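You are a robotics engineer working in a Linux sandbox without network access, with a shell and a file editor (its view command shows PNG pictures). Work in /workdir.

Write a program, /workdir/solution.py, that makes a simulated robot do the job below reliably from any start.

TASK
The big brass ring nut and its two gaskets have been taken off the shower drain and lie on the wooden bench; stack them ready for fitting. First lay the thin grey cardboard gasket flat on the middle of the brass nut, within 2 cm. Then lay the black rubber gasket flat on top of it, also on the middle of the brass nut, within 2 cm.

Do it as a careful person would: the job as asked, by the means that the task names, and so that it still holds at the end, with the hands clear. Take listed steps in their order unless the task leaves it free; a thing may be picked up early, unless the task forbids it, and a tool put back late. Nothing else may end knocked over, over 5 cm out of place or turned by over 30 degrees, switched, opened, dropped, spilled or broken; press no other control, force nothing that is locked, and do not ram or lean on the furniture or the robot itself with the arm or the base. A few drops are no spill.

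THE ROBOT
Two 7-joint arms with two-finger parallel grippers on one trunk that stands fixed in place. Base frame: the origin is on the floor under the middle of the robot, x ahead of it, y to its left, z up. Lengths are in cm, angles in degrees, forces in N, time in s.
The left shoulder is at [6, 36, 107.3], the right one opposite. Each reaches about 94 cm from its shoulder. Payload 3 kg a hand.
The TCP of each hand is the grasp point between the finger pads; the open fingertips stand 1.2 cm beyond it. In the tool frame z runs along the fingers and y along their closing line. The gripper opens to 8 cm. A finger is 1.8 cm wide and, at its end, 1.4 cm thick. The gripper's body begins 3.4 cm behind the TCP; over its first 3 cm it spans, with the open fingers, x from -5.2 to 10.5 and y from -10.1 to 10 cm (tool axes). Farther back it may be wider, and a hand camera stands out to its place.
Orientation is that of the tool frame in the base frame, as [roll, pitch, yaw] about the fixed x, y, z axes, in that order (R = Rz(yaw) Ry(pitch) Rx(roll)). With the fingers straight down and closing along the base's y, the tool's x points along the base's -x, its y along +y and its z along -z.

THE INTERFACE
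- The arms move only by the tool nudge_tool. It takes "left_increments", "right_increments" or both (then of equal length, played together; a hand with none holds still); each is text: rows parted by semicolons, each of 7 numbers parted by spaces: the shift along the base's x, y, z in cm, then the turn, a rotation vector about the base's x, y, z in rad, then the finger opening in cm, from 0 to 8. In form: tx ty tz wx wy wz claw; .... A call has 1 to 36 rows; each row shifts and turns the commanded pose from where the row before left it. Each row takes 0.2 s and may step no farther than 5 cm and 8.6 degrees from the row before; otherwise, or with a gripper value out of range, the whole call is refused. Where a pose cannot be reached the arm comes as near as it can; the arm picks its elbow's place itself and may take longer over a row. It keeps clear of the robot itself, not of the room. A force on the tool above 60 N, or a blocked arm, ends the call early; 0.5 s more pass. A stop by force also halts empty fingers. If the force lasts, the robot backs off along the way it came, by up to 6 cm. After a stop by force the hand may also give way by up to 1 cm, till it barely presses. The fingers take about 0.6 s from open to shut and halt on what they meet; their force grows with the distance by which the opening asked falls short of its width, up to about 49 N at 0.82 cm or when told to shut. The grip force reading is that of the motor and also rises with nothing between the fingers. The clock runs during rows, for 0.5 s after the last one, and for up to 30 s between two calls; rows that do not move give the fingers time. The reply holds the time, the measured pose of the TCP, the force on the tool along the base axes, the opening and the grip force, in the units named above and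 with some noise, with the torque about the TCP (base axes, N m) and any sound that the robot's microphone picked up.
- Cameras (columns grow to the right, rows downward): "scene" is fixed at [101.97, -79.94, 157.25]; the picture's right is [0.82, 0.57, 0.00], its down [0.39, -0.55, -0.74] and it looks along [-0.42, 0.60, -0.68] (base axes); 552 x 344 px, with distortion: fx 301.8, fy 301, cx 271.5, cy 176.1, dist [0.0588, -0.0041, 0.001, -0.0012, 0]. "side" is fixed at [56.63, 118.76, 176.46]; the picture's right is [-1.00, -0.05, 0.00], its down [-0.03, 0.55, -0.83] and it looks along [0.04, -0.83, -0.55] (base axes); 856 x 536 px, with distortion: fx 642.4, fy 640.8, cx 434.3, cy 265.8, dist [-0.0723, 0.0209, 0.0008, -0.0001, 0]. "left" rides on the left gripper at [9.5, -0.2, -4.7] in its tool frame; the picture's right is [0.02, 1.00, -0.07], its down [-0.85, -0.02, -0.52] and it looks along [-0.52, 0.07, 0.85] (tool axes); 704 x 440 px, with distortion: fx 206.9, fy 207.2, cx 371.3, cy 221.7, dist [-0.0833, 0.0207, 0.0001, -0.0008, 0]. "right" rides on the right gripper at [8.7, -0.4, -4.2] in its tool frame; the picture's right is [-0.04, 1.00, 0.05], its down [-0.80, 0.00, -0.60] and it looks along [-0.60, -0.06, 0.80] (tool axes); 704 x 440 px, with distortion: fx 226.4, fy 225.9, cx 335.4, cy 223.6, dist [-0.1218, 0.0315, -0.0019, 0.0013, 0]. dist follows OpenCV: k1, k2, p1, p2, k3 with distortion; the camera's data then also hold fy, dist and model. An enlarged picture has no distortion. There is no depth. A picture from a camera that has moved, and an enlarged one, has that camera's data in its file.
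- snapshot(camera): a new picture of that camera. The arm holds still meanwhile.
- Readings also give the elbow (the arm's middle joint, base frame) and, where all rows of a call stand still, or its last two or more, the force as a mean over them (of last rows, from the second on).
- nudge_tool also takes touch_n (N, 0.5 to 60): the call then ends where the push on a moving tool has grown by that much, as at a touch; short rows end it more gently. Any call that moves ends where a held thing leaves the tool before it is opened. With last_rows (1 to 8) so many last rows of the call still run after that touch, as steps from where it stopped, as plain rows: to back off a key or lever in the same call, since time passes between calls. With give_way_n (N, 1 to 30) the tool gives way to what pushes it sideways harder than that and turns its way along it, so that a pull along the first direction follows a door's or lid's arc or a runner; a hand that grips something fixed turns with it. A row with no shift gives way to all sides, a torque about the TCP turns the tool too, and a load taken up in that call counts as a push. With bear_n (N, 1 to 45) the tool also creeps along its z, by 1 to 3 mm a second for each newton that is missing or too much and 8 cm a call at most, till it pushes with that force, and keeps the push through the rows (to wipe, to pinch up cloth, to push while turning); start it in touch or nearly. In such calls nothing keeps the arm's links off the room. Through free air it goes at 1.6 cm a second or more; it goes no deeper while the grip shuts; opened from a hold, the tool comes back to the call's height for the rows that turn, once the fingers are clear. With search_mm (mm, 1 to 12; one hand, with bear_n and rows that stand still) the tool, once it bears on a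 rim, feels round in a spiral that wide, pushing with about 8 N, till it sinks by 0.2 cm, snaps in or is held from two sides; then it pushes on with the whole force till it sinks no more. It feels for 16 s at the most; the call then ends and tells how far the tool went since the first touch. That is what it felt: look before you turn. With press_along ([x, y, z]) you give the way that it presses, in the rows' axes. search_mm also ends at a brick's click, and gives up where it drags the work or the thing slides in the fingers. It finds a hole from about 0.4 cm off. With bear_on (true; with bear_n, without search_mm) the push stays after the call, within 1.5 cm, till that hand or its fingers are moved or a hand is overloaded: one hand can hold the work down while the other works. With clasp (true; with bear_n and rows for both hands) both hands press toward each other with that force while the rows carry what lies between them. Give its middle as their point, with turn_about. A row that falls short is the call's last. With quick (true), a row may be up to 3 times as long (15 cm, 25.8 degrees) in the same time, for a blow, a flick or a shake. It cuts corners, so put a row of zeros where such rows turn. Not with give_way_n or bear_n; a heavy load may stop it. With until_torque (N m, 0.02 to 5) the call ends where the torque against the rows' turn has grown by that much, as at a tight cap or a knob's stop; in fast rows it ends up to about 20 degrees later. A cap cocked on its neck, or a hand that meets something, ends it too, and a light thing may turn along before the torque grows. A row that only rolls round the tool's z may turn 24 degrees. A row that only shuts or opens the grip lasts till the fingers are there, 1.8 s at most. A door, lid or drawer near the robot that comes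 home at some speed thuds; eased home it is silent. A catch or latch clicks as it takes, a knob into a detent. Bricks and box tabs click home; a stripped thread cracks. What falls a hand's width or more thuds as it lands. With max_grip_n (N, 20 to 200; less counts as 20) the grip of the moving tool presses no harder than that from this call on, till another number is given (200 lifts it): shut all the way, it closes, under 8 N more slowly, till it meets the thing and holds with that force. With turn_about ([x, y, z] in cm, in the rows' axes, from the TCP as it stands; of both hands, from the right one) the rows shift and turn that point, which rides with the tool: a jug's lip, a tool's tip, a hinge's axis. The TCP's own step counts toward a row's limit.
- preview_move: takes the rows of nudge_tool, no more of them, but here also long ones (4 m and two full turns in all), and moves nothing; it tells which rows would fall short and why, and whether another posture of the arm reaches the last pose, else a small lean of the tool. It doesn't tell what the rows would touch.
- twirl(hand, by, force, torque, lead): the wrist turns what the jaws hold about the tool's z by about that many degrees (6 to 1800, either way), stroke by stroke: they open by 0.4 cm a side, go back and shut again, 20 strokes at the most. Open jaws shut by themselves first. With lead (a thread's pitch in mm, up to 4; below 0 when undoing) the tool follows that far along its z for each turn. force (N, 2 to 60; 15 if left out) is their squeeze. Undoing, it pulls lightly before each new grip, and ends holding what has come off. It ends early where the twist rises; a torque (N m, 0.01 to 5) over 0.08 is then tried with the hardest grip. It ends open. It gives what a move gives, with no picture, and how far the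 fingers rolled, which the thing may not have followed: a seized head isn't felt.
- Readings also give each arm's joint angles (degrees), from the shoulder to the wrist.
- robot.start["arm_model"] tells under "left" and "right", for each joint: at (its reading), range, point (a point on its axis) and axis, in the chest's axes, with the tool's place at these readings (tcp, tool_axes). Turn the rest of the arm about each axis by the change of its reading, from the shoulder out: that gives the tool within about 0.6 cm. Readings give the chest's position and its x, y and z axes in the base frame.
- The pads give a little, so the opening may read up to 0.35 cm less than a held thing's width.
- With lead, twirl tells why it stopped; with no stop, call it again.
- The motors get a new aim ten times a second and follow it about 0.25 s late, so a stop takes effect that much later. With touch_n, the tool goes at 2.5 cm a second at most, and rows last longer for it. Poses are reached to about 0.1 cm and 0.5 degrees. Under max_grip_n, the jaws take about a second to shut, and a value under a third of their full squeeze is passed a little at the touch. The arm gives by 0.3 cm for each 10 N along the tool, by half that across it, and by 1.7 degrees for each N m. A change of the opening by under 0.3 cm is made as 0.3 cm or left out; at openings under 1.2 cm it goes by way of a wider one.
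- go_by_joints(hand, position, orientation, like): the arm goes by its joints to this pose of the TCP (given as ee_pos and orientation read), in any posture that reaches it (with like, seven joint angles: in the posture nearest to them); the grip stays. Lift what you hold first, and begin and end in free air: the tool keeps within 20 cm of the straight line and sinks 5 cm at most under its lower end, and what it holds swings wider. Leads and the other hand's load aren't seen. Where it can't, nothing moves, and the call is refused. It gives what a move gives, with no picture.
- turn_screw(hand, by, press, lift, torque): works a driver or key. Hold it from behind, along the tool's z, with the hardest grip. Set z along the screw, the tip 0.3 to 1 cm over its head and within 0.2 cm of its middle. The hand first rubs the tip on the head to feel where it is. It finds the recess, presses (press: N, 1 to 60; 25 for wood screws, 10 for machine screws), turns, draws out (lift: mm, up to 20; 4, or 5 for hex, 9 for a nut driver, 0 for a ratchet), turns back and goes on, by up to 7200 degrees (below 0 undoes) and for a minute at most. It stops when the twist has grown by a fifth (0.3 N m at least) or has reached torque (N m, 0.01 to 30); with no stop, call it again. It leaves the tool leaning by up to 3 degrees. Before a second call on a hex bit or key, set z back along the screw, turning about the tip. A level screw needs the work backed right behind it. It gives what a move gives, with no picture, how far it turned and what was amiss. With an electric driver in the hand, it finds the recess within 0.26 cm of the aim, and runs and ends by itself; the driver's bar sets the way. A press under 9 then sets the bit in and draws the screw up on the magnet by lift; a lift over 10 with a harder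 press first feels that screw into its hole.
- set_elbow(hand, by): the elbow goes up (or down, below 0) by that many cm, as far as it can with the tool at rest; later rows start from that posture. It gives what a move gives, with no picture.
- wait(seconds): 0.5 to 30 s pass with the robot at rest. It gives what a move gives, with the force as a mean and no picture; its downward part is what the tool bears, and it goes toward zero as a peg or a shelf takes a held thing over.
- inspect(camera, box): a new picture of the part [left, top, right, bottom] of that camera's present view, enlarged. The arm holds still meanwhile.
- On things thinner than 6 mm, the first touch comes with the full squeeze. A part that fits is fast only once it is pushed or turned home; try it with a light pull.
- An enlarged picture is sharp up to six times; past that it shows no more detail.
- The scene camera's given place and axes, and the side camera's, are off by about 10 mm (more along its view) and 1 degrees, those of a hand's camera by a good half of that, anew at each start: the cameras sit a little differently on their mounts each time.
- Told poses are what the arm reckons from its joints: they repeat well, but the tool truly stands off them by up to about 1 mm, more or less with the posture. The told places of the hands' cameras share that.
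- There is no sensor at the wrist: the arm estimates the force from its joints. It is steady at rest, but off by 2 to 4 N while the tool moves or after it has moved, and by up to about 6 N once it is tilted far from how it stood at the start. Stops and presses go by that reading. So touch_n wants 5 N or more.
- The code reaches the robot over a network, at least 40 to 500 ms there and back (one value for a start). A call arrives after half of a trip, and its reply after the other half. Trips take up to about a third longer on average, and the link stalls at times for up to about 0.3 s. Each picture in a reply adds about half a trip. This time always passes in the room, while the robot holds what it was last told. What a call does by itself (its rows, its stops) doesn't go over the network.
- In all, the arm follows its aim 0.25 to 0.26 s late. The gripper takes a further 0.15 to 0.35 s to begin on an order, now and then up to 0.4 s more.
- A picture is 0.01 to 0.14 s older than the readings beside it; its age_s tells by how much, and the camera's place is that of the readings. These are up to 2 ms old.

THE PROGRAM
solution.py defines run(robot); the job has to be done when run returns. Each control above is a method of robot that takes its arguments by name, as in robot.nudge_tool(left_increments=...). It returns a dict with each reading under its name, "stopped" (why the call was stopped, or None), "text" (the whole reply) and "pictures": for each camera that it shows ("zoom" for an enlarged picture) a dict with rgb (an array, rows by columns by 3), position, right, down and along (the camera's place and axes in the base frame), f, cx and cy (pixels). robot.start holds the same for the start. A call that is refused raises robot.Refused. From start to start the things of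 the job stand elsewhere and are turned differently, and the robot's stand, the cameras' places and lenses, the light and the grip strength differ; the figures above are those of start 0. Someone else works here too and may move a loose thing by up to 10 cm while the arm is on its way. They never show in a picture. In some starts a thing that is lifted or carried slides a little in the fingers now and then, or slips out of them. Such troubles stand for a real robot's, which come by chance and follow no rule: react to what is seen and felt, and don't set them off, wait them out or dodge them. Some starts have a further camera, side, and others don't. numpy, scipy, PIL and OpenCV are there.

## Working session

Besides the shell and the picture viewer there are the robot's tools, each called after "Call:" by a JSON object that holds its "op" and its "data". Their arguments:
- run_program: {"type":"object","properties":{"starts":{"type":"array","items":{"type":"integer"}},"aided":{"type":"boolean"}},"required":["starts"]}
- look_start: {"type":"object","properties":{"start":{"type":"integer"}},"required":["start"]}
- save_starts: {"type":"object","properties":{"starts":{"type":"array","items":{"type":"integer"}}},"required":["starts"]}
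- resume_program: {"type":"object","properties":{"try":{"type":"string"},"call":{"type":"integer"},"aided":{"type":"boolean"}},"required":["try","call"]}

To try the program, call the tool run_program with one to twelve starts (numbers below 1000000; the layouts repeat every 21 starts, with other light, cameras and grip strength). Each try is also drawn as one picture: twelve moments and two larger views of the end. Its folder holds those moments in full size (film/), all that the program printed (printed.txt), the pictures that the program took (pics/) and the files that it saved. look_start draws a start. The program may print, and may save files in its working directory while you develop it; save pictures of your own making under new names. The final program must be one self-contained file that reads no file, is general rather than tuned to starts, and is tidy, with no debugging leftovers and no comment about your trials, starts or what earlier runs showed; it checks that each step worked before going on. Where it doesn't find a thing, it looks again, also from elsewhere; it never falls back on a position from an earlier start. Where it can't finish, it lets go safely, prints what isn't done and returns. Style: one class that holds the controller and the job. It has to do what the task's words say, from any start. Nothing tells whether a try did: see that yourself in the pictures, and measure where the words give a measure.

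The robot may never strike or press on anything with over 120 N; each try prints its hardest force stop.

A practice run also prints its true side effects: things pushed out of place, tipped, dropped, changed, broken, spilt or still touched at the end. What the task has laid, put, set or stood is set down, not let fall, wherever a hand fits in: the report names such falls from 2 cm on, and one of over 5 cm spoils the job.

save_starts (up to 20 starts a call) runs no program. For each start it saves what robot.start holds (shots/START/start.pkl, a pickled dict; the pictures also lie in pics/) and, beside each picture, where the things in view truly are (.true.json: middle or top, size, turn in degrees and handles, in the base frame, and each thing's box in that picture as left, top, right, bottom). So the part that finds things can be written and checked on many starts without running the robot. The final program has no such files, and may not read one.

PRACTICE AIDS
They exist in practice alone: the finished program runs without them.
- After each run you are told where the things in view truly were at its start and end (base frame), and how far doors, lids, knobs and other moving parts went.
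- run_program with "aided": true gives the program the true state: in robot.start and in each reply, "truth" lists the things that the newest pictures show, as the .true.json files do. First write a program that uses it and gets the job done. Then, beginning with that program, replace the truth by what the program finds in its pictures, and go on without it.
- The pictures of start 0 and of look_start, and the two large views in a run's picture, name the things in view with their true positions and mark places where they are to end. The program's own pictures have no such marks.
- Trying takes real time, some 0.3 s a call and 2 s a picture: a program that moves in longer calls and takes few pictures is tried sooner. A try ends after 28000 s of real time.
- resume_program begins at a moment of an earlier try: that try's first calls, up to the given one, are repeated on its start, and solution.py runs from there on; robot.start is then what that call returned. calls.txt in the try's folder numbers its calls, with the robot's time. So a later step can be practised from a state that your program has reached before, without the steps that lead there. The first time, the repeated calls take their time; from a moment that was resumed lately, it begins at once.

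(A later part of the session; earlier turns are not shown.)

```bash
cd /workdir/dev && cat part1.py
```

```text
"""Stack the cardboard gasket and then the rubber gasket on the middle of the brass nut.

The hand cameras survey the bench, which gives the rings, the things in the way and the
cameras' own errors. Each gasket is pinched by its wall, carried low round the obstacles and
set down on the nut. After every step the robot looks again and acts on what it sees.
Lengths are in cm and angles in degrees; a hand's pose is (x, y, z, yaw), fingers down.
"""
import itertools

import cv2
import numpy as np
from numpy.linalg import norm
from scipy import ndimage, optimize, sparse
from scipy.sparse.csgraph import dijkstra
from scipy.spatial.transform import Rotation

NUT, CARD, RUBBER = RINGS = "brass nut", "cardboard gasket", "rubber gasket"
BELOW = {CARD: [NUT], RUBBER: [NUT, CARD]}
HANDS = {"left": 1, "right": -1}

# The three rings share one outer radius, which is measured; their shapes are given in that unit.
USUAL_RADIUS = 5.35
WALL, MIDLINE = 0.215, 0.89
THICKNESS = {NUT: 0.243, CARD: 0.028, RUBBER: 0.06}
PROFILE = {NUT: [(0.78, 1.0, 0.0), (0.78, 1.0, 0.05), (0.78, 0.92, 0.12), (0.78, 0.89, 0.18), (0.78, 0.86, 0.243)],
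           CARD: [(0.785, 1.0, 0.26)]}  # inner radius, outer radius and height of slices through the stack

# The robot: shoulder, wrist, fingertips, and the hand's outline as boxes (x from, x to, half y).
SHOULDER = np.array([6.0, 36.0, 107.3])
WRIST_BACK, WRIST_UP, WRIST_REACH = 8.8, 20.7, (23.5, 70.3)
WRIST_TURN = (-186, 96)  # of the left hand against its arm; the right one is the mirror image
TIP = 1.2
OUTLINE = [(-2.0, 2.0, 10.3), (-3.3, 3.3, 8.0), (-5.4, 11.2, 2.5)]
OVERHANG = 1.3  # of the shower tray, over the back of the free strip of bench

# Heights of the fingertips over the bench; how far a gasket usually hangs below them, and its clearance.
SURVEY_HEIGHT, TRAVEL_HEIGHT, CHECK_HEIGHT, HOVER_HEIGHT = 27.0, 21.0, 13.0, 6.5
SAG, CLEARANCE = {CARD: 0.6, RUBBER: 4.0}, 1.0

PINCH_OPENING = 2.4
CENTRED, ALLOWED, NUDGE_RANGE = 0.9, 1.7, 3.6  # distances of a gasket from the middle of the nut
MAX_STEPS = 60
FURTHER_LOOKS = (0, 23, 47, 72)
PIXEL, SPOKES = 0.2, 48

# The planner's states: a hand and the side of the ring that it grips, its yaw, and a grid of places.
GRIPS = list(itertools.product(HANDS, (1, -1)))
YAWS = np.arange(-255, 256, 15)
GRID = 1.5


# ---------------------------------------------------------------- geometry

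def unit(angle):
    return np.stack([np.cos(np.radians(angle)), np.sin(np.radians(angle))], -1)


def bearing(vector):
    return np.degrees(np.arctan2(vector[..., 1], vector[..., 0]))


def ramp(value, zero, one):
    return np.clip((value - zero) / (one - zero), 0, 1)


def plane(xs, ys, z):
    return np.stack(np.broadcast_arrays(xs[:, None], ys[None, :], z), -1)


def quantile(stack, share):
    """Quantile over the first axis, leaving out NaN."""
    stack = np.sort(stack, 0)
    rank = np.maximum(np.isfinite(stack).sum(0) - 1, 0) * share
    return np.take_along_axis(stack, rank.round().astype(int)[None], 0)[0]


def circle(points):
    """Middle and radius of the level circle through the points."""
    xy = points[:, :2]
    middle = np.linalg.lstsq(np.c_[2 * xy, np.ones(len(xy))], (xy ** 2).sum(1), rcond=None)[0][:2]
    return middle, norm(xy - middle, axis=1).mean()


def on_strip(strip, xy, margin=0.0):
    ahead, front, back = strip
    return (xy @ ahead > front + margin) & (xy @ ahead < back - margin)


def fingers_down(yaw):
    return Rotation.from_euler("xyz", [180, 0, 180 + yaw], degrees=True)


def from_shoulder(hand, xy):
    return xy - SHOULDER[:2] * (1, HANDS[hand])


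def wrist_yaw(hand, xy, yaw):
    """The same heading, counted so that the wrist gets there without passing its stop."""
    middle = bearing(from_shoulder(hand, xy)) + HANDS[hand] * np.mean(WRIST_TURN)
    return middle + (yaw - middle + 180) % 360 - 180


def within_reach(hand, pose):
    """The pose, moved toward or away from the shoulder as far as the arm needs."""
    rise = pose[2] + WRIST_UP - SHOULDER[2]
    least, most = WRIST_BACK + np.sqrt(np.maximum(np.square(WRIST_REACH) - rise ** 2, 400))
    arm = from_shoulder(hand, np.array(pose[:2]))
    return np.r_[pose[:2] + arm * (np.clip(norm(arm), least, most) / norm(arm) - 1), pose[2:]]


# ---------------------------------------------------------------- cameras

def camera_axes(pic):
    return np.array([pic["right"], pic["down"], pic["along"]])


def corrected(pic, offset):
    """The picture with its camera shifted and turned by an offset in the camera's own axes."""
    right, down, along = Rotation.from_rotvec(offset[3:]).as_matrix().T @ camera_axes(pic)
    return dict(pic, position=pic["position"] + offset[:3] @ camera_axes(pic), right=right, down=down, along=along)


def project(pic, points):
    """Pixels of base-frame points; far outside the picture for what is not ahead of the camera."""
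    ray = points - pic["position"]
    depth = ray @ pic["along"]
    ahead = depth > 0.35 * norm(ray, axis=-1)
    depth = np.where(ahead, depth, np.inf)
    x, y = ray @ pic["right"] / depth, ray @ pic["down"] / depth
    k1, k2, p1, p2, k3 = pic.get("dist", np.zeros(5))
    r2 = x * x + y * y
    k = 1 + r2 * (k1 + r2 * (k2 + r2 * k3))
    u = pic["cx"] + pic["f"] * (x * k + 2 * p1 * x * y + p2 * (r2 + 2 * x * x))
    v = pic["cy"] + pic.get("fy", pic["f"]) * (y * k + p1 * (r2 + 2 * y * y) + 2 * p2 * x * y)
    return np.where(ahead[..., None], np.stack([u, v], -1).clip(-5e3, 5e3), -9e3).astype(np.float32)


def on_plane(pic, rays, point, normal=(0, 0, 1)):
    """Where rays, given in the camera's axes, meet a plane."""
    rays = rays @ camera_axes(pic)
    return pic["position"] + rays * ((point - pic["position"]) @ normal / (rays @ normal))[:, None]


def hand_mask(pic, tcp, tool, width):
    """1 where the hand's own fingers and body leave its camera's view clear."""
    clear = np.ones(pic["rgb"].shape[:2], np.uint8)
    finger = ((-0.6, 1.9), (2.0, 1.9), (-0.6, -3.4), (3.6, -3.4))
    parts = [[(x, side * (width / 2 + y), z) for x in (-1.5, 1.5) for y, z in finger] for side in (-1, 1)]
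    parts.append(list(itertools.product((-5, 2), range(-8, 9, 2), (-2.9, -4.5))))
    for part in parts:
        corners = project(pic, tcp + tool.apply(part))
        corners = corners[corners[:, 0] > -8e3]
        if len(corners) > 2:
            cv2.fillConvexPoly(clear, cv2.convexHull(corners.astype(np.int32)), 0)
    return clear


def colours(pic, points):
    """Colours at a 2-D array of points, and which of the points the camera sees at all."""
    uv = project(pic, points)
    return cv2.remap(pic["rgb"], uv, None, cv2.INTER_LINEAR), cv2.remap(pic["clear"], uv, None, cv2.INTER_NEAREST) > 0


def wood_colour(rgb, seen):
    """The bench is by far the largest yellowish surface."""
    pixels = (rgb[seen] if seen.any() else rgb[0])[::7].astype(float)
    yellow = pixels[:, :2].mean(1) - pixels[:, 2]
    return np.median(pixels[yellow >= min(0.7 * np.percentile(yellow, 90), yellow.max())], 0)


def against(rgb, ground):
    """How much bluer and how much darker colours are than the ground, as log ratios."""
    ratio = np.log((rgb + np.float32(8)) / (np.float32(ground) + 8))
    return ratio[..., 2] - (ratio[..., 0] + ratio[..., 1]) / 2, -ratio[..., 0]


def blackness(blue, dark):
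    return ramp(blue, -0.15, 0.05) * ramp(dark, 0.4, 0.85)


def not_wood(rgb, wood):
    blue, dark = against(rgb, wood)
    return np.maximum(ramp(blue, 0.06, 0.2), ramp(dark, 0.5, 0.9))


# ---------------------------------------------------------------- finding the rings

def ring_evidence(rgb, seen, wood):
    """For each ring, how much every pixel of a top view looks like it."""
    blue, dark = against(rgb, wood)
    bare = seen & (abs(blue) < 0.2) & (dark < 0.6)
    ground = cv2.medianBlur(np.where(bare[..., None], rgb, np.uint8(wood)), 35)
    blue, dark = against(cv2.GaussianBlur(rgb, (0, 0), 0.7), ground)
    return {NUT: seen * ramp(blue, -0.05, -0.28),
            CARD: seen * ramp(blue, 0.03, 0.19) * ramp(dark, 0.65, 0.4),
            RUBBER: seen * blackness(blue, dark)}


def trace_wall(evidence, seen, middle, radius):
    """Points along the middle of a ring's wall near a guessed circle, in pixels of the top view."""
    angle = np.linspace(0, 360, SPOKES, endpoint=False)
    waves = np.c_[np.ones(SPOKES), unit(angle), unit(2 * angle)]
    across = np.linspace(-0.42, 0.42, 43) * radius
    guess = np.full(SPOKES, radius)
    for _ in range(3):
        spokes = np.moveaxis(middle + (guess[:, None] + across)[..., None] * unit(angle)[:, None], -1, 0)
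        cut = ndimage.map_coordinates(evidence, spokes, order=1)
        visible = ndimage.map_coordinates(seen, spokes[..., 8:-8], order=0).all(1)
        peak = cut[:, 10:-10].max(1)
        mass = np.maximum(cut - 0.4 * peak[:, None], 0) + 1e-9
        found = guess + mass @ across / mass.sum(1)
        good = visible & (peak > 0.35) & (cut[:, [0, -1]].max(1) < 0.7 * peak)
        if good.sum() < 0.35 * SPOKES:
            return np.empty((0, 2))
        guess = waves @ optimize.least_squares(lambda c: np.r_[(waves @ c - found)[good], 0.5 * c[3:]],
                                               [radius, 0, 0, 0, 0], loss="soft_l1").x
    return (middle + found[:, None] * unit(angle))[good & (abs(found - guess) < 0.12 * radius)]


def sight_rings(pic, z, radii, strip=None):
    """Note in the picture the wood's colour and, for each ring, a score and the rays to its wall."""
    eye = pic["position"]
    reach = min(55, 14 + 1.3 * (eye[2] - z))
    span = np.arange(-reach, reach, PIXEL)
    ground = plane(eye[0] + span, eye[1] + span, z)
    rgb, seen = colours(pic, ground)
    if strip:
        seen &= on_strip(strip, ground[..., :2], 0.3)
    wood, sights = wood_colour(rgb, seen), {}
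    blue = seen * against(cv2.GaussianBlur(rgb, (0, 0), 0.7), wood)[0]
    filled = cv2.blur(seen * not_wood(rgb, wood), (27, 27))
    for kind, evidence in ring_evidence(rgb, seen, wood).items():
        peaks = []
        for radius in radii / PIXEL:
            size = int(1.35 * radius)
            r = np.hypot(*np.mgrid[-size:size + 1, -size:size + 1]) / radius
            wall, inside, outside = abs(r - MIDLINE) < WALL / 2, abs(r - 0.5) < 0.12, abs(r - 1.24) < 0.1
            template = wall / wall.sum() - 0.8 * inside / inside.sum() - 0.5 * outside / outside.sum()
            score = cv2.filter2D(evidence, -1, template, borderType=cv2.BORDER_CONSTANT) * (1 - 0.4 * filled)
            peaks.append((score.max(), np.unravel_index(score.argmax(), score.shape), radius))
        score, middle, radius = max(peaks)
        if kind != NUT:  # a gasket's even hue parts it from its shadow
            wall = (middle + MIDLINE * radius * unit(np.arange(0, 360, 5))).T
            hue = np.percentile(ndimage.map_coordinates(blue, wall, order=0), 75)
            evidence = evidence * ramp(blue, hue - 0.2, hue - 0.05)
        line = trace_wall(evidence, seen, np.array(middle), MIDLINE * radius) if score > 0.3 else []
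        if len(line) > 0.35 * SPOKES:
            rays = np.c_[span[0] + PIXEL * line, np.full(len(line), z - eye[2])]
            sights[kind] = (score, rays @ camera_axes(pic).T)
    return dict(pic, wood=wood, sights=sights)


def agree(views, heights):
    """The bench height at which the sightings agree best, and there each ring's place and witnesses."""
    best = (0, np.mean(heights), {})
    for z in heights:
        total, found = 0, {}
        for kind in RINGS:
            pics = [pic for pic in views if kind in pic["sights"]]
            if not pics:
                continue
            circles = [circle(on_plane(pic, pic["sights"][kind][1], [0, 0, z])) for pic in pics]
            middles, radii = map(np.array, zip(*circles))
            weight = [pic["sights"][kind][0] for pic in pics] * np.exp(-(radii / MIDLINE - USUAL_RADIUS) ** 2 / 3)
            apart = norm(middles[:, None] - middles, axis=2)
            support = np.exp(-apart ** 2 / 12) @ weight
            k = support.argmax()
            if support[k] > 0.9:
                total += support[k]
                found[kind] = (middles[k], [pic for pic, gap in zip(pics, apart[k]) if gap < 3.5])
        if total > best[0]:
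            best = (total, z, found)
    return best[1:]


def adjust(z, found):
    """Bench height, ring radius, ring places and hand camera offsets that fit all the sightings."""
    def split(v):
        return v[0], v[1], dict(zip(found, v[14:].reshape(-1, 2))), dict(zip(HANDS, v[2:14].reshape(2, 6)))

    def errors(v):
        bench, radius, places, offsets = split(v)
        out = [v[2:14] / np.tile([0.5, 0.5, 0.5, 0.01, 0.01, 0.01], 2), [(radius - USUAL_RADIUS) / 0.5]]
        for kind, (_, pics) in found.items():
            midline, spread = (0.85, 0.6) if kind == NUT else (MIDLINE, 0.15)
            level = [0, 0, bench + 0.55 * THICKNESS[kind] * radius]
            for pic in pics:
                wall = on_plane(corrected(pic, offsets[pic["hand"]]), pic["sights"][kind][1], level)
                out.append((norm(wall[:, :2] - places[kind], axis=1) - midline * radius) / spread)
        return np.concatenate(out)

    first = np.concatenate([[z, USUAL_RADIUS], np.zeros(12)] + [place for place, _ in found.values()])
    return split(optimize.least_squares(errors, first, loss="soft_l1", x_scale="jac").x)


def fit_gasket(pic, rays, z, radius):
    """Middle, slope and height of a gasket on or just over the bench; None if the rays do not fit one."""
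    def errors(v, stiffness):
        wall = on_plane(pic, rays, v[:3], np.r_[-v[3:], 1])
        return np.r_[norm(wall - v[:3], axis=1) - MIDLINE * radius, stiffness * v[3:]]

    # Two tilts of a circle look alike; a level fit first leads to the flatter one.
    v = np.r_[circle(on_plane(pic, rays, [0, 0, z]))[0], z, 0, 0]
    v = optimize.least_squares(errors, v, args=[30]).x
    v = optimize.least_squares(errors, v, args=[0.7], loss="soft_l1", f_scale=0.1, x_scale=[1, 1, 1, 0.1, 0.1]).x
    if np.median(abs(errors(v, 0))) < 0.15 and -1 < v[2] - z < 3.2 and norm(v[3:]) < 0.6:
        return v[:2], norm(v[3:]), v[2] - z
    return None


def hanging_depth(pic, tips, inward, radius):
    """How far the rubber gasket hangs below the fingertips, from the leaning ring that fits it best."""
    leans = Rotation.from_euler("xyz", list(itertools.product(range(-16, 17, 4), range(0, 45, 2), (-8, 0, 8))), True)
    circles = np.array([0.62, 0.82, 0.96, 1.16])[:, None, None] * unit(np.linspace(-150, 150, SPOKES)) + (MIDLINE, 0)
    turns = (Rotation.from_euler("z", inward, degrees=True) * leans).as_matrix()
    points = tips + radius * circles.reshape(-1, 2) @ turns[..., :2].swapaxes(1, 2)
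    rgb, seen = colours(pic, points)
    black = np.where(seen, blackness(*against(rgb, pic["wood"])), 0.4).reshape(len(points), 4, -1).mean(2)
    return tips[2] - points[(black @ (-0.2, 0.5, 0.5, -0.2)).argmax(), :, 2].min()


def match_covered(pic, kind, guess, z, radius):
    """Score and place of a ring of the stack near a guess, from what the gaskets above it leave visible."""
    eye, span = pic["position"], np.arange(-80, 81) * PIXEL
    for _ in range(2):
        rgb, seen = colours(pic, plane(guess[0] + span, guess[1] + span, z))
        evidence = ring_evidence(rgb, seen, pic["wood"])
        cover = sum(evidence[above] for above in RINGS[RINGS.index(kind) + 1:]).clip(0, 1)
        votes = evidence[kind] - seen * (1 - evidence[kind]) * (1 - cv2.dilate(cover, None))
        shape = np.zeros(votes.shape, bool)
        for inner, outer, height in radius * np.array(PROFILE[kind]):
            shrink = 1 - height / (eye[2] - z)
            r = norm(plane(span, span, 0)[..., :2] * shrink + (guess - eye[:2]) * (shrink - 1), axis=2)
            shape |= (r > inner) & (r < outer)
        score = cv2.filter2D(votes, -1, shape / shape.sum(), borderType=cv2.BORDER_CONSTANT)[60:-60, 60:-60]
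        guess = guess + span[60 + np.array(np.unravel_index(score.argmax(), score.shape))]
    return score.max(), guess


# ---------------------------------------------------------------- mapping the bench

def bench_edges(views, z, places):
    """The free strip of bench round the rings: the direction across it, its front and its back."""
    ground = plane(np.mean(places, 0)[0] + np.arange(-42, 42, 0.5), np.arange(-50, 50, 0.5), z)
    foreign = []
    for pic in views:
        rgb, seen = colours(pic, ground)
        foreign.append(np.where(seen, not_wood(rgb, pic["wood"]), np.nan))
    foreign = quantile(foreign, 0.3)
    xy, foreign = ground[np.isfinite(foreign), :2], foreign[np.isfinite(foreign)]
    depth, options = np.arange(-50, 175, 0.5), []
    for ahead in unit(np.arange(-14, 14.1, 0.5)):
        bins, rings = np.searchsorted(depth, xy @ ahead - 0.25), places @ ahead
        count = np.bincount(bins, minlength=len(depth))
        mean = np.where(count > 40, np.bincount(bins, foreign, len(depth)) / np.maximum(count, 1), 1)
        step = ndimage.gaussian_filter1d(mean, 1.5, order=1)
        front = np.where((depth < rings.min()) & (depth > rings.min() - 38), -step, -1)
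        back = np.where((depth > rings.max() + 3) & (depth < rings.max() + 38), step, -1)
        options.append((front.max() + back.max(), ahead, depth[front.argmax()], depth[back.argmax()]))
    return max(options, key=lambda option: option[0])[1:]


def level_circles(views, xs, ys, z, radii):
    """Circles at height z that the views agree on: how whole, how unlike wood inside, middle, radius."""
    level, pixel = plane(xs, ys, z), xs[1] - xs[0]
    edges = np.zeros(level.shape[:2], np.complex64)
    weights, foreign = np.zeros((2, len(xs), len(ys)))
    for pic in views:
        height = pic["position"][2] - z
        near = abs(ys - pic["position"][1]) < 2.2 * height
        if near.sum() > 9:
            rgb, seen = colours(pic, level[:, near])
            gx, gy = np.gradient(cv2.GaussianBlur(np.log(rgb.mean(2, np.float32) + 8), (0, 0), 0.8))
            steep = height / norm(level[:, near] - pic["position"], axis=2)
            weight = cv2.erode(np.uint8(seen), None, iterations=3) * steep ** 3
            edges[:, near] += weight * (gx + 1j * gy) ** 2 / (gx * gx + gy * gy + 0.013 ** 2)
            foreign[:, near] += weight * not_wood(rgb, pic["wood"])
            weights[:, near] += weight
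    edges /= weights + 0.03
    foreign = cv2.blur(foreign / (weights + 1e-4), (13, 13))
    u, v = np.mgrid[-30:31, -30:31] * pixel
    score = 0
    for radius in radii:
        rim = np.exp(-(np.hypot(u, v) - radius) ** 2 / 0.07)
        rim = rim / rim.sum() * np.exp(2j * np.arctan2(v, u))
        score = np.maximum(score, sum(cv2.filter2D(part(edges), -1, part(rim)) for part in (np.real, np.imag)))
    angle = np.arange(0, 360, 4)
    for i, j in np.argwhere((score > 0.25) & (score == ndimage.maximum_filter(score, 21))):
        rims = np.moveaxis((i, j) + radii[:, None, None] / pixel * unit(angle), -1, 0)
        rims = (ndimage.map_coordinates(edges, rims, order=1) * np.exp(-2j * np.radians(angle))).real
        whole = np.percentile(ndimage.uniform_filter1d(rims, 6, mode="wrap"), 20, axis=1)
        if whole.max() > 0:
            yield whole.max(), foreign[i, j], level[i, j, :2], radii[whole > 0.6 * whole.max()].max()


def solid_columns(views, xs, ys, z, strip):
    """Discs round the places where something upright hides the wood behind it in most views."""
    xy, pixel = plane(xs, ys, 0)[..., :2], xs[1] - xs[0]

    def blueness(pic, height):
        rgb, seen = colours(pic, plane(xs, ys, z + height))
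        return np.where(seen, against(rgb, pic["wood"])[0], np.nan)

    ground, excess = np.nan_to_num(quantile([blueness(pic, 0) for pic in views], 0.3), nan=1), []
    for pic, height in itertools.product(views, (2, 4, 6, 8)):
        eye = pic["position"]
        behind = eye[:2] + (xy - eye[:2]) / (1 - height / (eye[2] - z))
        behind = ndimage.map_coordinates(ground, np.moveaxis(behind - xy[0, 0], -1, 0) / pixel, order=1, cval=1)
        excess.append(np.where(abs(behind) < 0.14, blueness(pic, height) - behind, np.nan))
    solid = on_strip(strip, xy) & (quantile(excess, 0.4) > 0.07) & (ground > 0.05) & (np.isfinite(excess).sum(0) > 6)
    labels, count = ndimage.label(ndimage.binary_opening(ndimage.binary_closing(solid), iterations=3))
    return [cv2.minEnclosingCircle(np.float32(xy[labels == k + 1])) for k in range(count)]


def standing_things(views, z, strip, rings):
    """What stands on the strip, as (middle, radius, height, room for a handle that cannot be seen)."""
    ahead, front, back = strip
    ys = np.arange(-84, 88, 0.25)
    corners = [(depth - y * ahead[1]) / ahead[0] for depth in (front, back) for y in ys[[0, -1]]]
    xs, things = np.arange(min(corners) - 3, max(corners) + 3, 0.25), []

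    def is_new(middle, radius):
        return all(norm(middle - thing[0]) > thing[1] + radius for thing in things)

    rims = [(*rim, height) for height in np.arange(7, 18.5, 0.6)
            for rim in level_circles(views, xs, ys, z + height, np.arange(2.2, 6.9, 0.25))]
    for whole, filled, middle, radius, height in sorted(rims, key=lambda rim: -rim[0]):
        if whole > 0.55 and filled > 0.85 and on_strip(strip, middle) and is_new(middle, radius - 1):
            things.append((middle, radius + (radius > 4), height + 1, 0))
    for middle, radius in solid_columns(views, xs[::2], ys[::2], z, strip):
        if is_new(np.array(middle), 1):
            things.append((np.array(middle), radius + 1, TRAVEL_HEIGHT - 3, 0))
    # Of a clear vessel only the foot shows well.
    for whole, _, middle, radius in level_circles(views, xs, ys, z + 0.2, np.arange(3.8, 6.2, 0.2)):
        alone = is_new(middle, radius) and norm(rings - middle, axis=1).min() > 11
        if whole > 0.19 and on_strip(strip, middle, 3) and alone:
            things.append((middle, 1.25 * radius, TRAVEL_HEIGHT - 3, 4))
    return things
```

```bash
cd /workdir/dev && cat part2.py
```

```text
# ---------------------------------------------------------------- route finding

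def caution(room, ample):
    """A cost that rises steeply as the room shrinks from ample to none."""
    return 150 * ramp(room, ample, 0) ** 6


def cheapest_route(carry, take, rest, goals):
    """First leg of the cheapest way to a goal cell, as (grip, yaw, row, column) indices.

    carry is the cost of each held state for a cm of travel, take that of starting in it and
    rest that of setting the gasket down from it, or of picking it up again with it.
    """
    held = np.arange(carry.size).reshape(carry.shape)
    lying = carry.size + np.arange(goals.size).reshape(goals.shape)
    source = carry.size + goals.size
    links = [(source, held, take), (held, lying, rest)]
    for step in itertools.product((-1, 0, 1), repeat=3):
        if step > (0, 0, 0):
            a, b = ((..., *[slice(max(0, way * s), n + min(0, way * s)) for s, n in zip(step, carry.shape[1:])])
                    for way in (-1, 1))
            links.append((held[a], held[b], (carry[a] + carry[b]) / 2 * GRID * norm(np.multiply(step, (3, 1, 1)))))
    tail, head, cost = np.hstack([np.reshape(np.broadcast_arrays(*link), (3, -1)) for link in links])
    usable = np.isfinite(cost)
    graph = sparse.csr_matrix((cost[usable], (np.int32(tail[usable]), np.int32(head[usable]))), (source + 1,) * 2)
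    total, previous = dijkstra(graph, directed=False, indices=source, return_predecessors=True)
    ends = lying[goals & np.isfinite(total[lying])]
    if not ends.size:
        return None
    nodes = [ends[total[ends].argmin()]]
    while previous[nodes[-1]] != source:
        nodes.append(previous[nodes[-1]])
    return np.unravel_index(list(itertools.takewhile(lambda node: node < carry.size, nodes[::-1])), carry.shape)


class GasketStacker:
    """Drives the two arms and does the job."""

    def __init__(self, robot):
        self.robot, self.readings = robot, robot.start
        self.claw = dict.fromkeys(HANDS, 0.5)
        self.camera_offsets = dict.fromkeys(HANDS, np.zeros(6))
        # The bench's height as the cameras see it (at first a mere guess) and as the fingers feel it.
        self.bench, self.felt_bench = min(self.pose(hand)[2] for hand in HANDS) - 22, None
        self.radius, self.strip, self.things, self.map_is_good = USUAL_RADIUS, None, [], False
        self.places, self.unseen = {}, set(RINGS)
        self.slopes = dict.fromkeys(RINGS, 0.0)
        self.nudges = dict.fromkeys(RINGS, 0)
        self.last_moved, self.sag = None, 0.0

    # ------------------------------------------------------------ controller

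    def tool(self, hand):
        return Rotation.from_euler("xyz", self.readings[hand + "_orientation"], degrees=True)

    def pose(self, hand):
        tcp = np.array(self.readings[hand + "_ee_pos"])
        return np.r_[tcp, wrist_yaw(hand, tcp[:2], bearing(self.tool(hand).apply([-1, 0, 0])))]

    def level(self, height):
        """The TCP's z when the fingertips are that high over the bench."""
        return (self.felt_bench or self.bench) + TIP + height

    def holds(self, hand):
        width = self.readings[hand + "_width"]
        return self.readings[hand + "_grasp_force"] > 3 and abs(width - WALL * self.radius) < 0.3

    def move(self, hand, poses=(), step=4.5, claw=None, still=0, **options):
        """Go through the poses by step cm a row, then rest for some rows. False if the move was stopped."""
        self.claw[hand] = claw or self.claw[hand]
        path = np.array([self.pose(hand), *poses])
        gaps = np.diff(path, axis=0)
        times = np.r_[0, np.maximum(norm(gaps[:, :3], axis=1) / step, abs(gaps[:, 3]) / 7.5).cumsum()]
        ticks = np.linspace(0, times[-1], int(np.ceil(times[-1])) + 1)
        x, y, z, yaw = (np.diff(np.interp(ticks, times, column)) for column in path.T)
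        rows = np.c_[x, y, z, 0 * x, 0 * y, np.radians(yaw)]
        rows[:1, 3:5] = (fingers_down(path[0, 3]) * self.tool(hand).inv()).as_rotvec()[:2].clip(-0.04, 0.04)
        rows = [" ".join(f"{value:.4f}" for value in (*row, self.claw[hand])) for row in (*rows, *np.zeros((still, 6)))]
        for first in range(0, len(rows), 36):
            self.readings = self.robot.nudge_tool(**{hand + "_increments": ";".join(rows[first:first + 36])}, **options)
            if self.readings["stopped"]:
                return False
        return True

    def rise(self, hand, z, step=4.5):
        x, y, now, yaw = self.pose(hand)
        return now > z - 0.5 or self.move(hand, [within_reach(hand, (x, y, z, yaw))], step)

    def travel(self, hand, x, y, z, yaw, claw=None):
        """Take an empty hand to a pose above everything on the bench."""
        goal = within_reach(hand, (x, y, z, yaw))
        if abs(goal - self.pose(hand)).max() < 1 and claw in (None, self.claw[hand]):
            return
        for _ in range(3):
            if self.rise(hand, z) and self.move(hand, [goal], claw=claw):
                return
        raise RuntimeError(f"the {hand} arm is blocked")

    def park(self, hand):
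        self.travel(hand, 38, 62 * HANDS[hand], self.bench + TIP + SURVEY_HEIGHT, 0)

    def go_over(self, hand, xy, yaw, height, claw):
        for other in set(HANDS) - {hand}:
            self.park(other)
        self.travel(hand, *xy, self.level(height), yaw, claw)

    def descend(self, hand, xy, yaw, height):
        """Go down through what should be free air; a touch on the way shows that the map is wrong."""
        free = self.move(hand, [(*xy, self.level(height), yaw)], step=0.5, touch_n=10)
        self.map_is_good &= free
        return free and norm(self.pose(hand)[:2] - xy) < 0.5

    def picture(self, hand, sizes=range(-1, 4), strip=None):
        """A new picture from the hand's camera, searched for rings of about the expected size."""
        pic = dict(self.robot.snapshot(camera=hand)["pictures"][hand], hand=hand)
        pic.update({key: np.array(pic[key], float) for key in ("position", "right", "down", "along")})
        pic = corrected(dict(pic, rgb=np.ascontiguousarray(pic["rgb"], np.uint8)), self.camera_offsets[hand])
        pic["clear"] = hand_mask(pic, self.pose(hand)[:3], self.tool(hand), self.readings[hand + "_width"])
        return sight_rings(pic, self.bench, self.radius * 1.06 ** np.array(sizes), strip)

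    # ------------------------------------------------------------ looking

    def viewpoints(self, sideways=(11, 35, 59)):
        """Hand, place and yaw for looks across the strip, from its front and from its back."""
        ahead, front, back = self.strip
        return [(hand, np.array([(depth - HANDS[hand] * y * ahead[1]) / ahead[0], HANDS[hand] * y]), HANDS[hand] * yaw)
                for hand in ("right", "left")
                for depth, yaw, row in ((front + 12, 0, sideways), (back - 13, -170, sideways[::-1])) for y in row]

    def tour(self, viewpoints):
        views = []
        for hand, xy, yaw in viewpoints:
            self.go_over(hand, xy, yaw, SURVEY_HEIGHT, 0.5)
            views.append(self.picture(hand, range(-2, 3)))
        return views

    def find_bench(self):
        """Look from well above the hands' first places till a ring gives the bench's height."""
        z, views = max(self.pose(hand)[2] for hand in HANDS) + 8, []
        for x, y in ((48, 28), (58, 18), (42, 45), (60, 55)):
            for hand, side in HANDS.items():
                self.travel(hand, x, side * y, z, 0)
                views.append(self.picture(hand, range(-5, 6)))
            bench, found = agree(views, self.bench + np.arange(-16, 12, 0.5))
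            if found:
                self.bench, self.radius, places, _ = adjust(bench, found)
                self.strip = bench_edges(views, self.bench, np.array([*places.values()]))
                return views
        raise RuntimeError("no ring is in sight")

    def survey(self):
        """Find the three rings, calibrate the hand cameras on them and map the bench."""
        views, found = self.find_bench(), {}
        for viewpoints in (self.viewpoints(), self.viewpoints(FURTHER_LOOKS)):
            views += self.tour(viewpoints)
            bench, found = agree(views, self.bench + np.arange(-6, 6, 0.5))
            if len(found) == len(RINGS):
                self.bench, self.radius, self.places, self.camera_offsets = adjust(bench, found)
                self.unseen.clear()
                return self.map_bench([corrected(pic, self.camera_offsets[pic["hand"]]) for pic in views])
        raise RuntimeError("not found: " + ", ".join(kind for kind in RINGS if kind not in found))

    def map_bench(self, views):
        rings = np.array([*self.places.values()])
        self.strip = bench_edges(views, self.bench, rings)
        self.things = standing_things(views, self.bench, self.strip, rings)
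        self.map_is_good = True

    def observe(self, hand, wanted=(), held=None):
        """Take a picture and update the rings near the hand. True if none that was wanted is still unseen."""
        pic, seen, raised = self.picture(hand, strip=self.strip), set(), []
        eye, sights = pic["position"], pic["sights"]
        card_on_nut = self.places[CARD] - self.places[NUT]
        self.unseen.update(wanted)

        def near(xy):
            return norm(xy - eye[:2]) < 4 + 1.3 * (eye[2] - self.bench)

        def covered(xy):
            return norm(card_on_nut) < NUDGE_RANGE and norm(xy - self.places[RUBBER]) < NUDGE_RANGE

        for kind in (RUBBER, CARD):
            expected = kind in sights and kind != held and (kind in self.unseen or near(self.places[kind]))
            fit = expected and fit_gasket(pic, sights[kind][1], self.bench, self.radius)
            if fit and near(fit[0]) and not (kind == CARD and covered(fit[0])):
                place, slope, height = fit
                if sights[kind][0] > 0.52 or (kind in self.unseen and norm(place - self.places[kind]) < 7):
                    self.places[kind], self.slopes[kind] = place, slope
                    seen.add(kind)
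                    raised += [place] * bool(height > 0.8)
        if NUT in self.unseen or near(self.places[NUT]):
            guesses = [self.places[kind] for kind in (NUT, *seen)]
            if NUT in sights:
                guesses.append(circle(on_plane(pic, sights[NUT][1], [0, 0, self.bench + 0.7]))[0])
            matches = [match_covered(pic, NUT, guess, self.bench, self.radius) for guess in guesses if near(guess)]
            score, place = max(matches, key=lambda match: match[0], default=(-1, None))
            if score > 0.12 or (score > -0.1 and any(norm(place - top) < CENTRED for top in raised)):
                self.places[NUT] = place
                seen.add(NUT)
        if NUT in seen and CARD not in seen and held != CARD and covered(self.places[NUT] + card_on_nut):
            score, place = match_covered(pic, CARD, self.places[NUT] + card_on_nut, self.bench, self.radius)
            if score > -0.1:
                self.places[CARD] = place
                seen.add(CARD)
        self.unseen -= seen
        return not self.unseen

    def confirm(self, hand, wanted):
        """See where the rings are: from where the hand is, or else from further and further off."""
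        viewpoints = self.viewpoints() + self.viewpoints(FURTHER_LOOKS)
        self.observe(hand, wanted)
        while self.unseen:
            if not viewpoints:
                raise RuntimeError("no longer in sight: " + ", ".join(self.unseen))
            viewpoints.sort(key=lambda view: -abs(view[1][1] - self.places[min(self.unseen)][1]))
            hand, xy, yaw = viewpoints.pop()
            self.go_over(hand, xy, yaw, SURVEY_HEIGHT, 0.5)
            self.observe(hand)

    def apart(self, one, other=NUT):
        return norm(self.places[one] - self.places[other])

    def seat(self, kind):
        """Height of the face that a gasket is to lie on."""
        return self.radius * sum(THICKNESS[below] for below in BELOW[kind])

    def seated(self, kind, within):
        return not self.unseen & {NUT, kind} and self.apart(kind) < within and self.slopes[kind] < 0.16

    # ------------------------------------------------------------ planning

    def grip_point(self, middle, side, yaw, inward=0.0):
        return middle + side * (MIDLINE * self.radius - inward) * unit(yaw + 90)

    def posture_costs(self, middles):
        """For each grip, yaw and place of a held ring: how awkward it is, and whether the hand hits a thing."""
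        ahead, _, back = self.strip
        yaws = YAWS.reshape(-1, *[1] * (np.ndim(middles) - 1))
        tool_x, tool_y = unit(yaws + 180), unit(yaws + 90)
        rise = max(abs(self.level(height) + WRIST_UP - SHOULDER[2]) for height in (0, CHECK_HEIGHT))
        bulk = np.max([x * (tool_x @ ahead) + box[2] * abs(tool_y @ ahead) for box in OUTLINE for x in box[:2]], 0)
        costs, blocked = [], []
        for hand, side in GRIPS:
            tcp = self.grip_point(middles, side, yaws)
            arm = from_shoulder(hand, tcp)
            out, turn = norm(arm, axis=-1) - WRIST_BACK, HANDS[hand] * (yaws - bearing(arm))
            stretch, room = np.hypot(out, rise), back - OVERHANG - tcp @ ahead - bulk
            possible = ((out > WRIST_REACH[0]) & (stretch < WRIST_REACH[1]) & (room > 0)
                        & (turn > WRIST_TURN[0]) & (turn < WRIST_TURN[1]))
            hits = np.zeros(room.shape, bool)
            for middle, radius, _, handle in self.things:
                x, y = (((middle - tcp) * axis).sum(-1) for axis in (tool_x, tool_y))
                gap = np.min([np.hypot(x - x.clip(x0, x1), y - y.clip(-half, half)) for x0, x1, half in OUTLINE], 0)
                hits |= gap - radius < 0.8
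                room = np.minimum(room, gap - radius - handle)
            cost = caution(room, 6) + 2 * ramp(stretch, WRIST_REACH[1] - 3, WRIST_REACH[1])
            costs.append(np.where(possible, cost, np.inf))
            blocked.append(hits)
        return np.array(costs), np.array(blocked)

    def pinch_aim(self, kind):
        """Ring middle and opening for a pinch. Close to the tray the jaws stay back and draw the gasket out."""
        ahead, _, back = self.strip
        draw = np.clip(self.places[kind] @ ahead + 7.3 - back, 0, 1.5)
        return self.places[kind] - draw * ahead, PINCH_OPENING + 2 * draw

    def pinch_costs(self, kind):
        """Cost of each grip and yaw for a gasket as it lies: both fingers need bare bench to stand on."""
        ahead, front, _ = self.strip
        middle, opening = self.pinch_aim(kind)
        cost, blocked = self.posture_costs(middle)
        span = np.linspace(-1, 1, 7) * (opening / 2 + 0.5)
        fingers = np.array([[self.grip_point(middle, side, YAWS, s) for _, side in GRIPS] for s in span])
        gap = np.min([abs(norm(fingers - self.places[other], axis=-1) - MIDLINE * self.radius)
                      for other in RINGS if other != kind], (0, 1)) - WALL * self.radius / 2 - 0.9
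        footing = (fingers @ ahead).min(0) - front
        return np.where(blocked, np.inf, 6 * cost + 60 * ramp(gap, 2, 0) + 600 * ramp(gap, 0.1, -1.5)
                        + 200 * ramp(footing, 1.5, -4))

    def plan(self, kind, aside, grip=None):
        """Grip and route (the gasket's x and y, height to clear, yaw) to the nut, a hand-over or a free spot."""
        ahead, front, back = self.strip
        start, nut, radius = self.pinch_aim(kind)[0], self.places[NUT], self.radius
        along = np.array([-ahead[1], ahead[0]])
        rows = np.arange(min(0, (front - nut @ ahead) // GRID), max(1, (back - radius + 2 - nut @ ahead) / GRID))
        columns = np.arange((min(0, (start - nut) @ along) - 30) // GRID, (max(0, (start - nut) @ along) + 30) / GRID)
        cells = nut + GRID * plane(rows, columns, 0)[..., :2] @ np.array([ahead, along])
        to_start, to_nut, to_other = (norm(cells - place, axis=2) for place in
                                      (start, nut, self.places[RUBBER if kind == CARD else CARD]))
        to_edge = cells @ ahead - front
        room = np.min([back - cells @ ahead + 3] + [norm(cells - t[0], axis=2) - t[1] for t in self.things], 0) - radius

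        # A gasket can slip from the fingers, so it is kept low and away from the bench's edge.
        cost, blocked = self.posture_costs(cells)
        blocked |= room < 0.4
        carry = (1 + cost + 300 * blocked + caution(room, 4) + caution(to_edge, 11)
                 + 2 * (to_other < 2 * radius) + 2 * (to_nut < 2 * radius + 1))
        free = (to_edge > radius + 2) & (room > 3.5) & (np.minimum(to_nut, to_other) > 2 * radius + 3)
        goals = free if aside else to_nut < GRID / 2
        rest = np.where((free | goals) & ~blocked, 40 + 6 * cost, np.inf)
        if grip:
            take = np.full((len(GRIPS), len(YAWS)), np.inf)
            take[GRIPS.index(grip)] = 10 * abs(YAWS - self.pose(grip[0])[3])
        else:
            take = self.pinch_costs(kind)
        take = take[..., None, None] + np.where(to_start < to_start.min() + GRID / 2, 1 + 20 * to_start, np.inf)
        states = cheapest_route(carry, take, rest, goals)
        if states is None:
            raise RuntimeError(f"there is no free way for the {kind}")

        heights = np.where(to_nut[states[2:]] < 2 * radius + 4, self.seat(kind), 0.5 * (kind == CARD))
        heights[ndimage.binary_dilation(blocked[states])] = max([thing[2] for thing in self.things], default=0)
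        return GRIPS[states[0][0]], np.c_[cells[states[2:]], heights, YAWS[states[1]]]

    # ------------------------------------------------------------ the job

    def pinch(self, kind, grip, yaw):
        """Stand the fingertips on the bench either side of the gasket's wall and close them gently."""
        (hand, side), wall = grip, WALL * self.radius
        xy, doubt = self.grip_point(self.pinch_aim(kind)[0], side, yaw), 0.7 if self.felt_bench else 2.6
        if not self.descend(hand, xy, yaw, doubt) or self.move(hand, [(*xy, self.level(-doubt), yaw)], 0.15, touch_n=6):
            return False
        self.move(hand, still=3, bear_n=8)
        if self.felt_bench and self.pose(hand)[2] > self.level(0.3):
            return False
        for squeeze in (0.17, 0.5):
            self.move(hand, claw=wall - squeeze, still=5, max_grip_n=20, bear_n=8)
            if self.readings[hand + "_grasp_force"] > 7 or self.readings[hand + "_width"] > wall + 0.1:
                break
        self.last_moved, self.sag = kind, SAG[kind]
        if self.holds(hand):
            self.felt_bench = self.pose(hand)[2] - TIP
        return self.holds(hand)

    def follow(self, kind, grip, route):
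        """Carry a gasket along a route, climbing before and sinking after each of its higher parts."""
        hand, side = grip
        x, y, z, yaw = self.pose(hand)
        poses = [(x, y, z, yaw)]
        for *middle, height, heading in route:
            pose = (*self.grip_point(middle, side, heading), self.level(height + CLEARANCE + self.sag), heading)
            lower, higher = sorted((poses[-1], pose), key=lambda p: p[2])
            poses += [(*lower[:2], higher[2], lower[3]), pose]
        arrived = self.rise(hand, min(poses[1][2], z + 6.5), 1.2) and self.move(hand, poses[1:], 3.2)
        x, y, _, yaw = self.pose(hand)
        self.places[kind] = self.grip_point((x, y), -side, yaw)
        return arrived and norm(self.places[kind] - route[-1, :2]) < 1.5

    def carry(self, kind, grip, route):
        """Follow a route; before the rubber gasket passes over anything, see how far it hangs down."""
        (hand, side), step_up = grip, np.argmax(route[:, 2] > 0)
        if kind == RUBBER and route[:, 2].any():
            if not self.follow(kind, grip, route[:step_up + 1]):
                return False
            *tcp, yaw = self.pose(hand)
            depth = hanging_depth(self.picture(hand), np.subtract(tcp, (0, 0, TIP - 0.2)), yaw - 90 * side, self.radius)
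            self.sag, route = max(depth, 0.8 * SAG[kind]), route[step_up:]
        return self.follow(kind, grip, route)

    def set_down(self, grip, middle, seat):
        """Lower a gasket onto its seat, on an arc about its far side, which may hang and land first."""
        hand, side = grip
        _, _, z, yaw = self.pose(hand)
        length, poses = (1 + MIDLINE) * self.radius, []
        for height in np.linspace(z - self.level(seat), 0.2, 6):
            inward = length - np.sqrt(length ** 2 - min(height, self.sag) ** 2)
            poses.append((*self.grip_point(middle, side, yaw, inward), self.level(seat + height), yaw))
        self.move(hand, poses, 0.5, touch_n=7)

    def deliver(self, kind, grip, route, aside):
        """Take a held gasket to the route's end, making sure of the nut before it is laid there."""
        hand = grip[0]
        for _ in range(5):
            onto_nut = norm(route[-1, :2] - self.places[NUT]) < GRID
            arrived = self.carry(kind, grip, route)
            if not self.holds(hand):
                return
            if not arrived:
                aside, self.map_is_good = True, False
            elif not onto_nut:
                return self.set_down(grip, route[-1, :2], 0)
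            elif not self.observe(hand, BELOW[kind], kind) or (kind == RUBBER and not self.seated(CARD, ALLOWED)):
                aside = True
            elif self.apart(kind) < 1.5:
                return self.set_down(grip, self.places[NUT], self.seat(kind))
            route = self.plan(kind, aside, grip)[1]
        raise RuntimeError(f"the {kind} could not be carried on")

    def let_go(self, hand):
        self.move(hand, claw=max(self.claw[hand], PINCH_OPENING), still=3)
        self.rise(hand, self.level(CHECK_HEIGHT), 2.5)

    def bring(self, kind, aside=False):
        """One attempt to lay a gasket on the nut, or out of its way; ends with a look at the outcome."""
        grip, route = self.plan(kind, aside)
        (hand, side), yaw, before = grip, route[0, 3], dict(self.places)
        middle, opening = self.pinch_aim(kind)
        xy = self.grip_point(middle, side, yaw)
        self.go_over(hand, xy, yaw, TRAVEL_HEIGHT, opening)
        if self.descend(hand, xy, yaw, HOVER_HEIGHT) and self.observe(hand, [kind]):
            if all(norm(self.places[ring] - before[ring]) < 1 for ring in RINGS) and self.pinch(kind, grip, yaw):
                self.nudges[kind] = 0
                self.deliver(kind, grip, route, aside)
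        self.let_go(hand)
        self.confirm(hand, [kind, *BELOW[kind]] if self.apart(kind) < 3 * self.radius else [kind])

    def nudge(self, kind):
        """Centre a gasket that lies askew on the nut: the jaws close loosely round both their walls."""
        self.nudges[kind] += 1
        nut, offset, wall = self.places[NUT], self.apart(kind), WALL * self.radius
        cost, blocked = self.posture_costs(nut)
        facing = np.array([side * unit(YAWS + 90) @ unit(bearing(nut - self.places[kind])) for _, side in GRIPS])
        cost = np.where(blocked, np.inf, cost - 40 * (abs(facing) if offset < ALLOWED else facing))
        if not np.isfinite(cost.min()):
            raise RuntimeError("the nut is out of reach")
        grip, turn = np.unravel_index(cost.argmin(), cost.shape)
        (hand, side), yaw = GRIPS[grip], YAWS[turn]
        xy, height = self.grip_point(nut, side, yaw, max(0, offset - 2.6)), self.seat(CARD) - 0.6
        self.go_over(hand, xy, yaw, TRAVEL_HEIGHT, min(8, wall + 2 * offset + 1.6))
        ready = self.descend(hand, xy, yaw, HOVER_HEIGHT + 2) and self.observe(hand, [NUT])
        if ready and norm(self.places[NUT] - nut) < 0.6 and self.descend(hand, xy, yaw, height):
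            self.move(hand, [(*self.grip_point(nut, side, yaw), self.level(height), yaw)], 0.5)
            for claw in np.linspace(self.claw[hand], wall + 0.35, 3 + int(offset))[1:]:
                self.move(hand, claw=claw, still=1, max_grip_n=20)
        self.let_go(hand)
        self.confirm(hand, RINGS if self.apart(RUBBER) < 3 * self.radius else [NUT, CARD])

    def next_step(self):
        """Do what the stack needs next; False once it is finished."""
        rubber_on = self.apart(RUBBER) < NUDGE_RANGE
        within = {kind: ALLOWED if self.nudges[kind] > 1 else CENTRED + 0.3 * rubber_on for kind in RINGS}
        if not self.map_is_good:
            self.map_bench(self.tour(self.viewpoints()))
        elif not self.seated(CARD, within[CARD]):
            in_the_way = (self.apart(RUBBER) < 2 * self.radius
                          or self.last_moved == RUBBER and self.apart(RUBBER, CARD) < 2 * self.radius)
            if self.apart(CARD) < NUDGE_RANGE and (rubber_on or not in_the_way):
                self.nudge(CARD)
            elif in_the_way:
                self.bring(RUBBER, aside=not self.seated(CARD, ALLOWED))
            else:
                self.bring(CARD)
        elif self.seated(RUBBER, within[RUBBER]):
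            return False
        elif rubber_on:
            self.nudge(RUBBER)
        else:
            self.bring(RUBBER)
        return True

    def withdraw(self):
        """Set down whatever is still held and take both hands clear."""
        for hand in HANDS:
            if self.holds(hand):
                x, y, _, yaw = self.pose(hand)
                self.descend(hand, np.array([x, y]), yaw, 0.2)
                self.let_go(hand)
            self.park(hand)

    def run(self):
        try:
            self.survey()
            for _ in range(MAX_STEPS):
                if not self.next_step():
                    break
        except (RuntimeError, self.robot.Refused) as trouble:
            print("Stopped:", trouble)
        try:
            self.withdraw()
        except (RuntimeError, self.robot.Refused) as trouble:
            print("The hands could not be taken clear:", trouble)
        for kind in (CARD, RUBBER):
            if self.seated(kind, ALLOWED):
                print(f"The {kind} lies flat, {self.apart(kind):.1f} cm from the middle of the nut.")
            else:
                print(f"Not done: the {kind} does not lie flat on the middle of the nut.")


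def run(robot):
    GasketStacker(robot).run()
```

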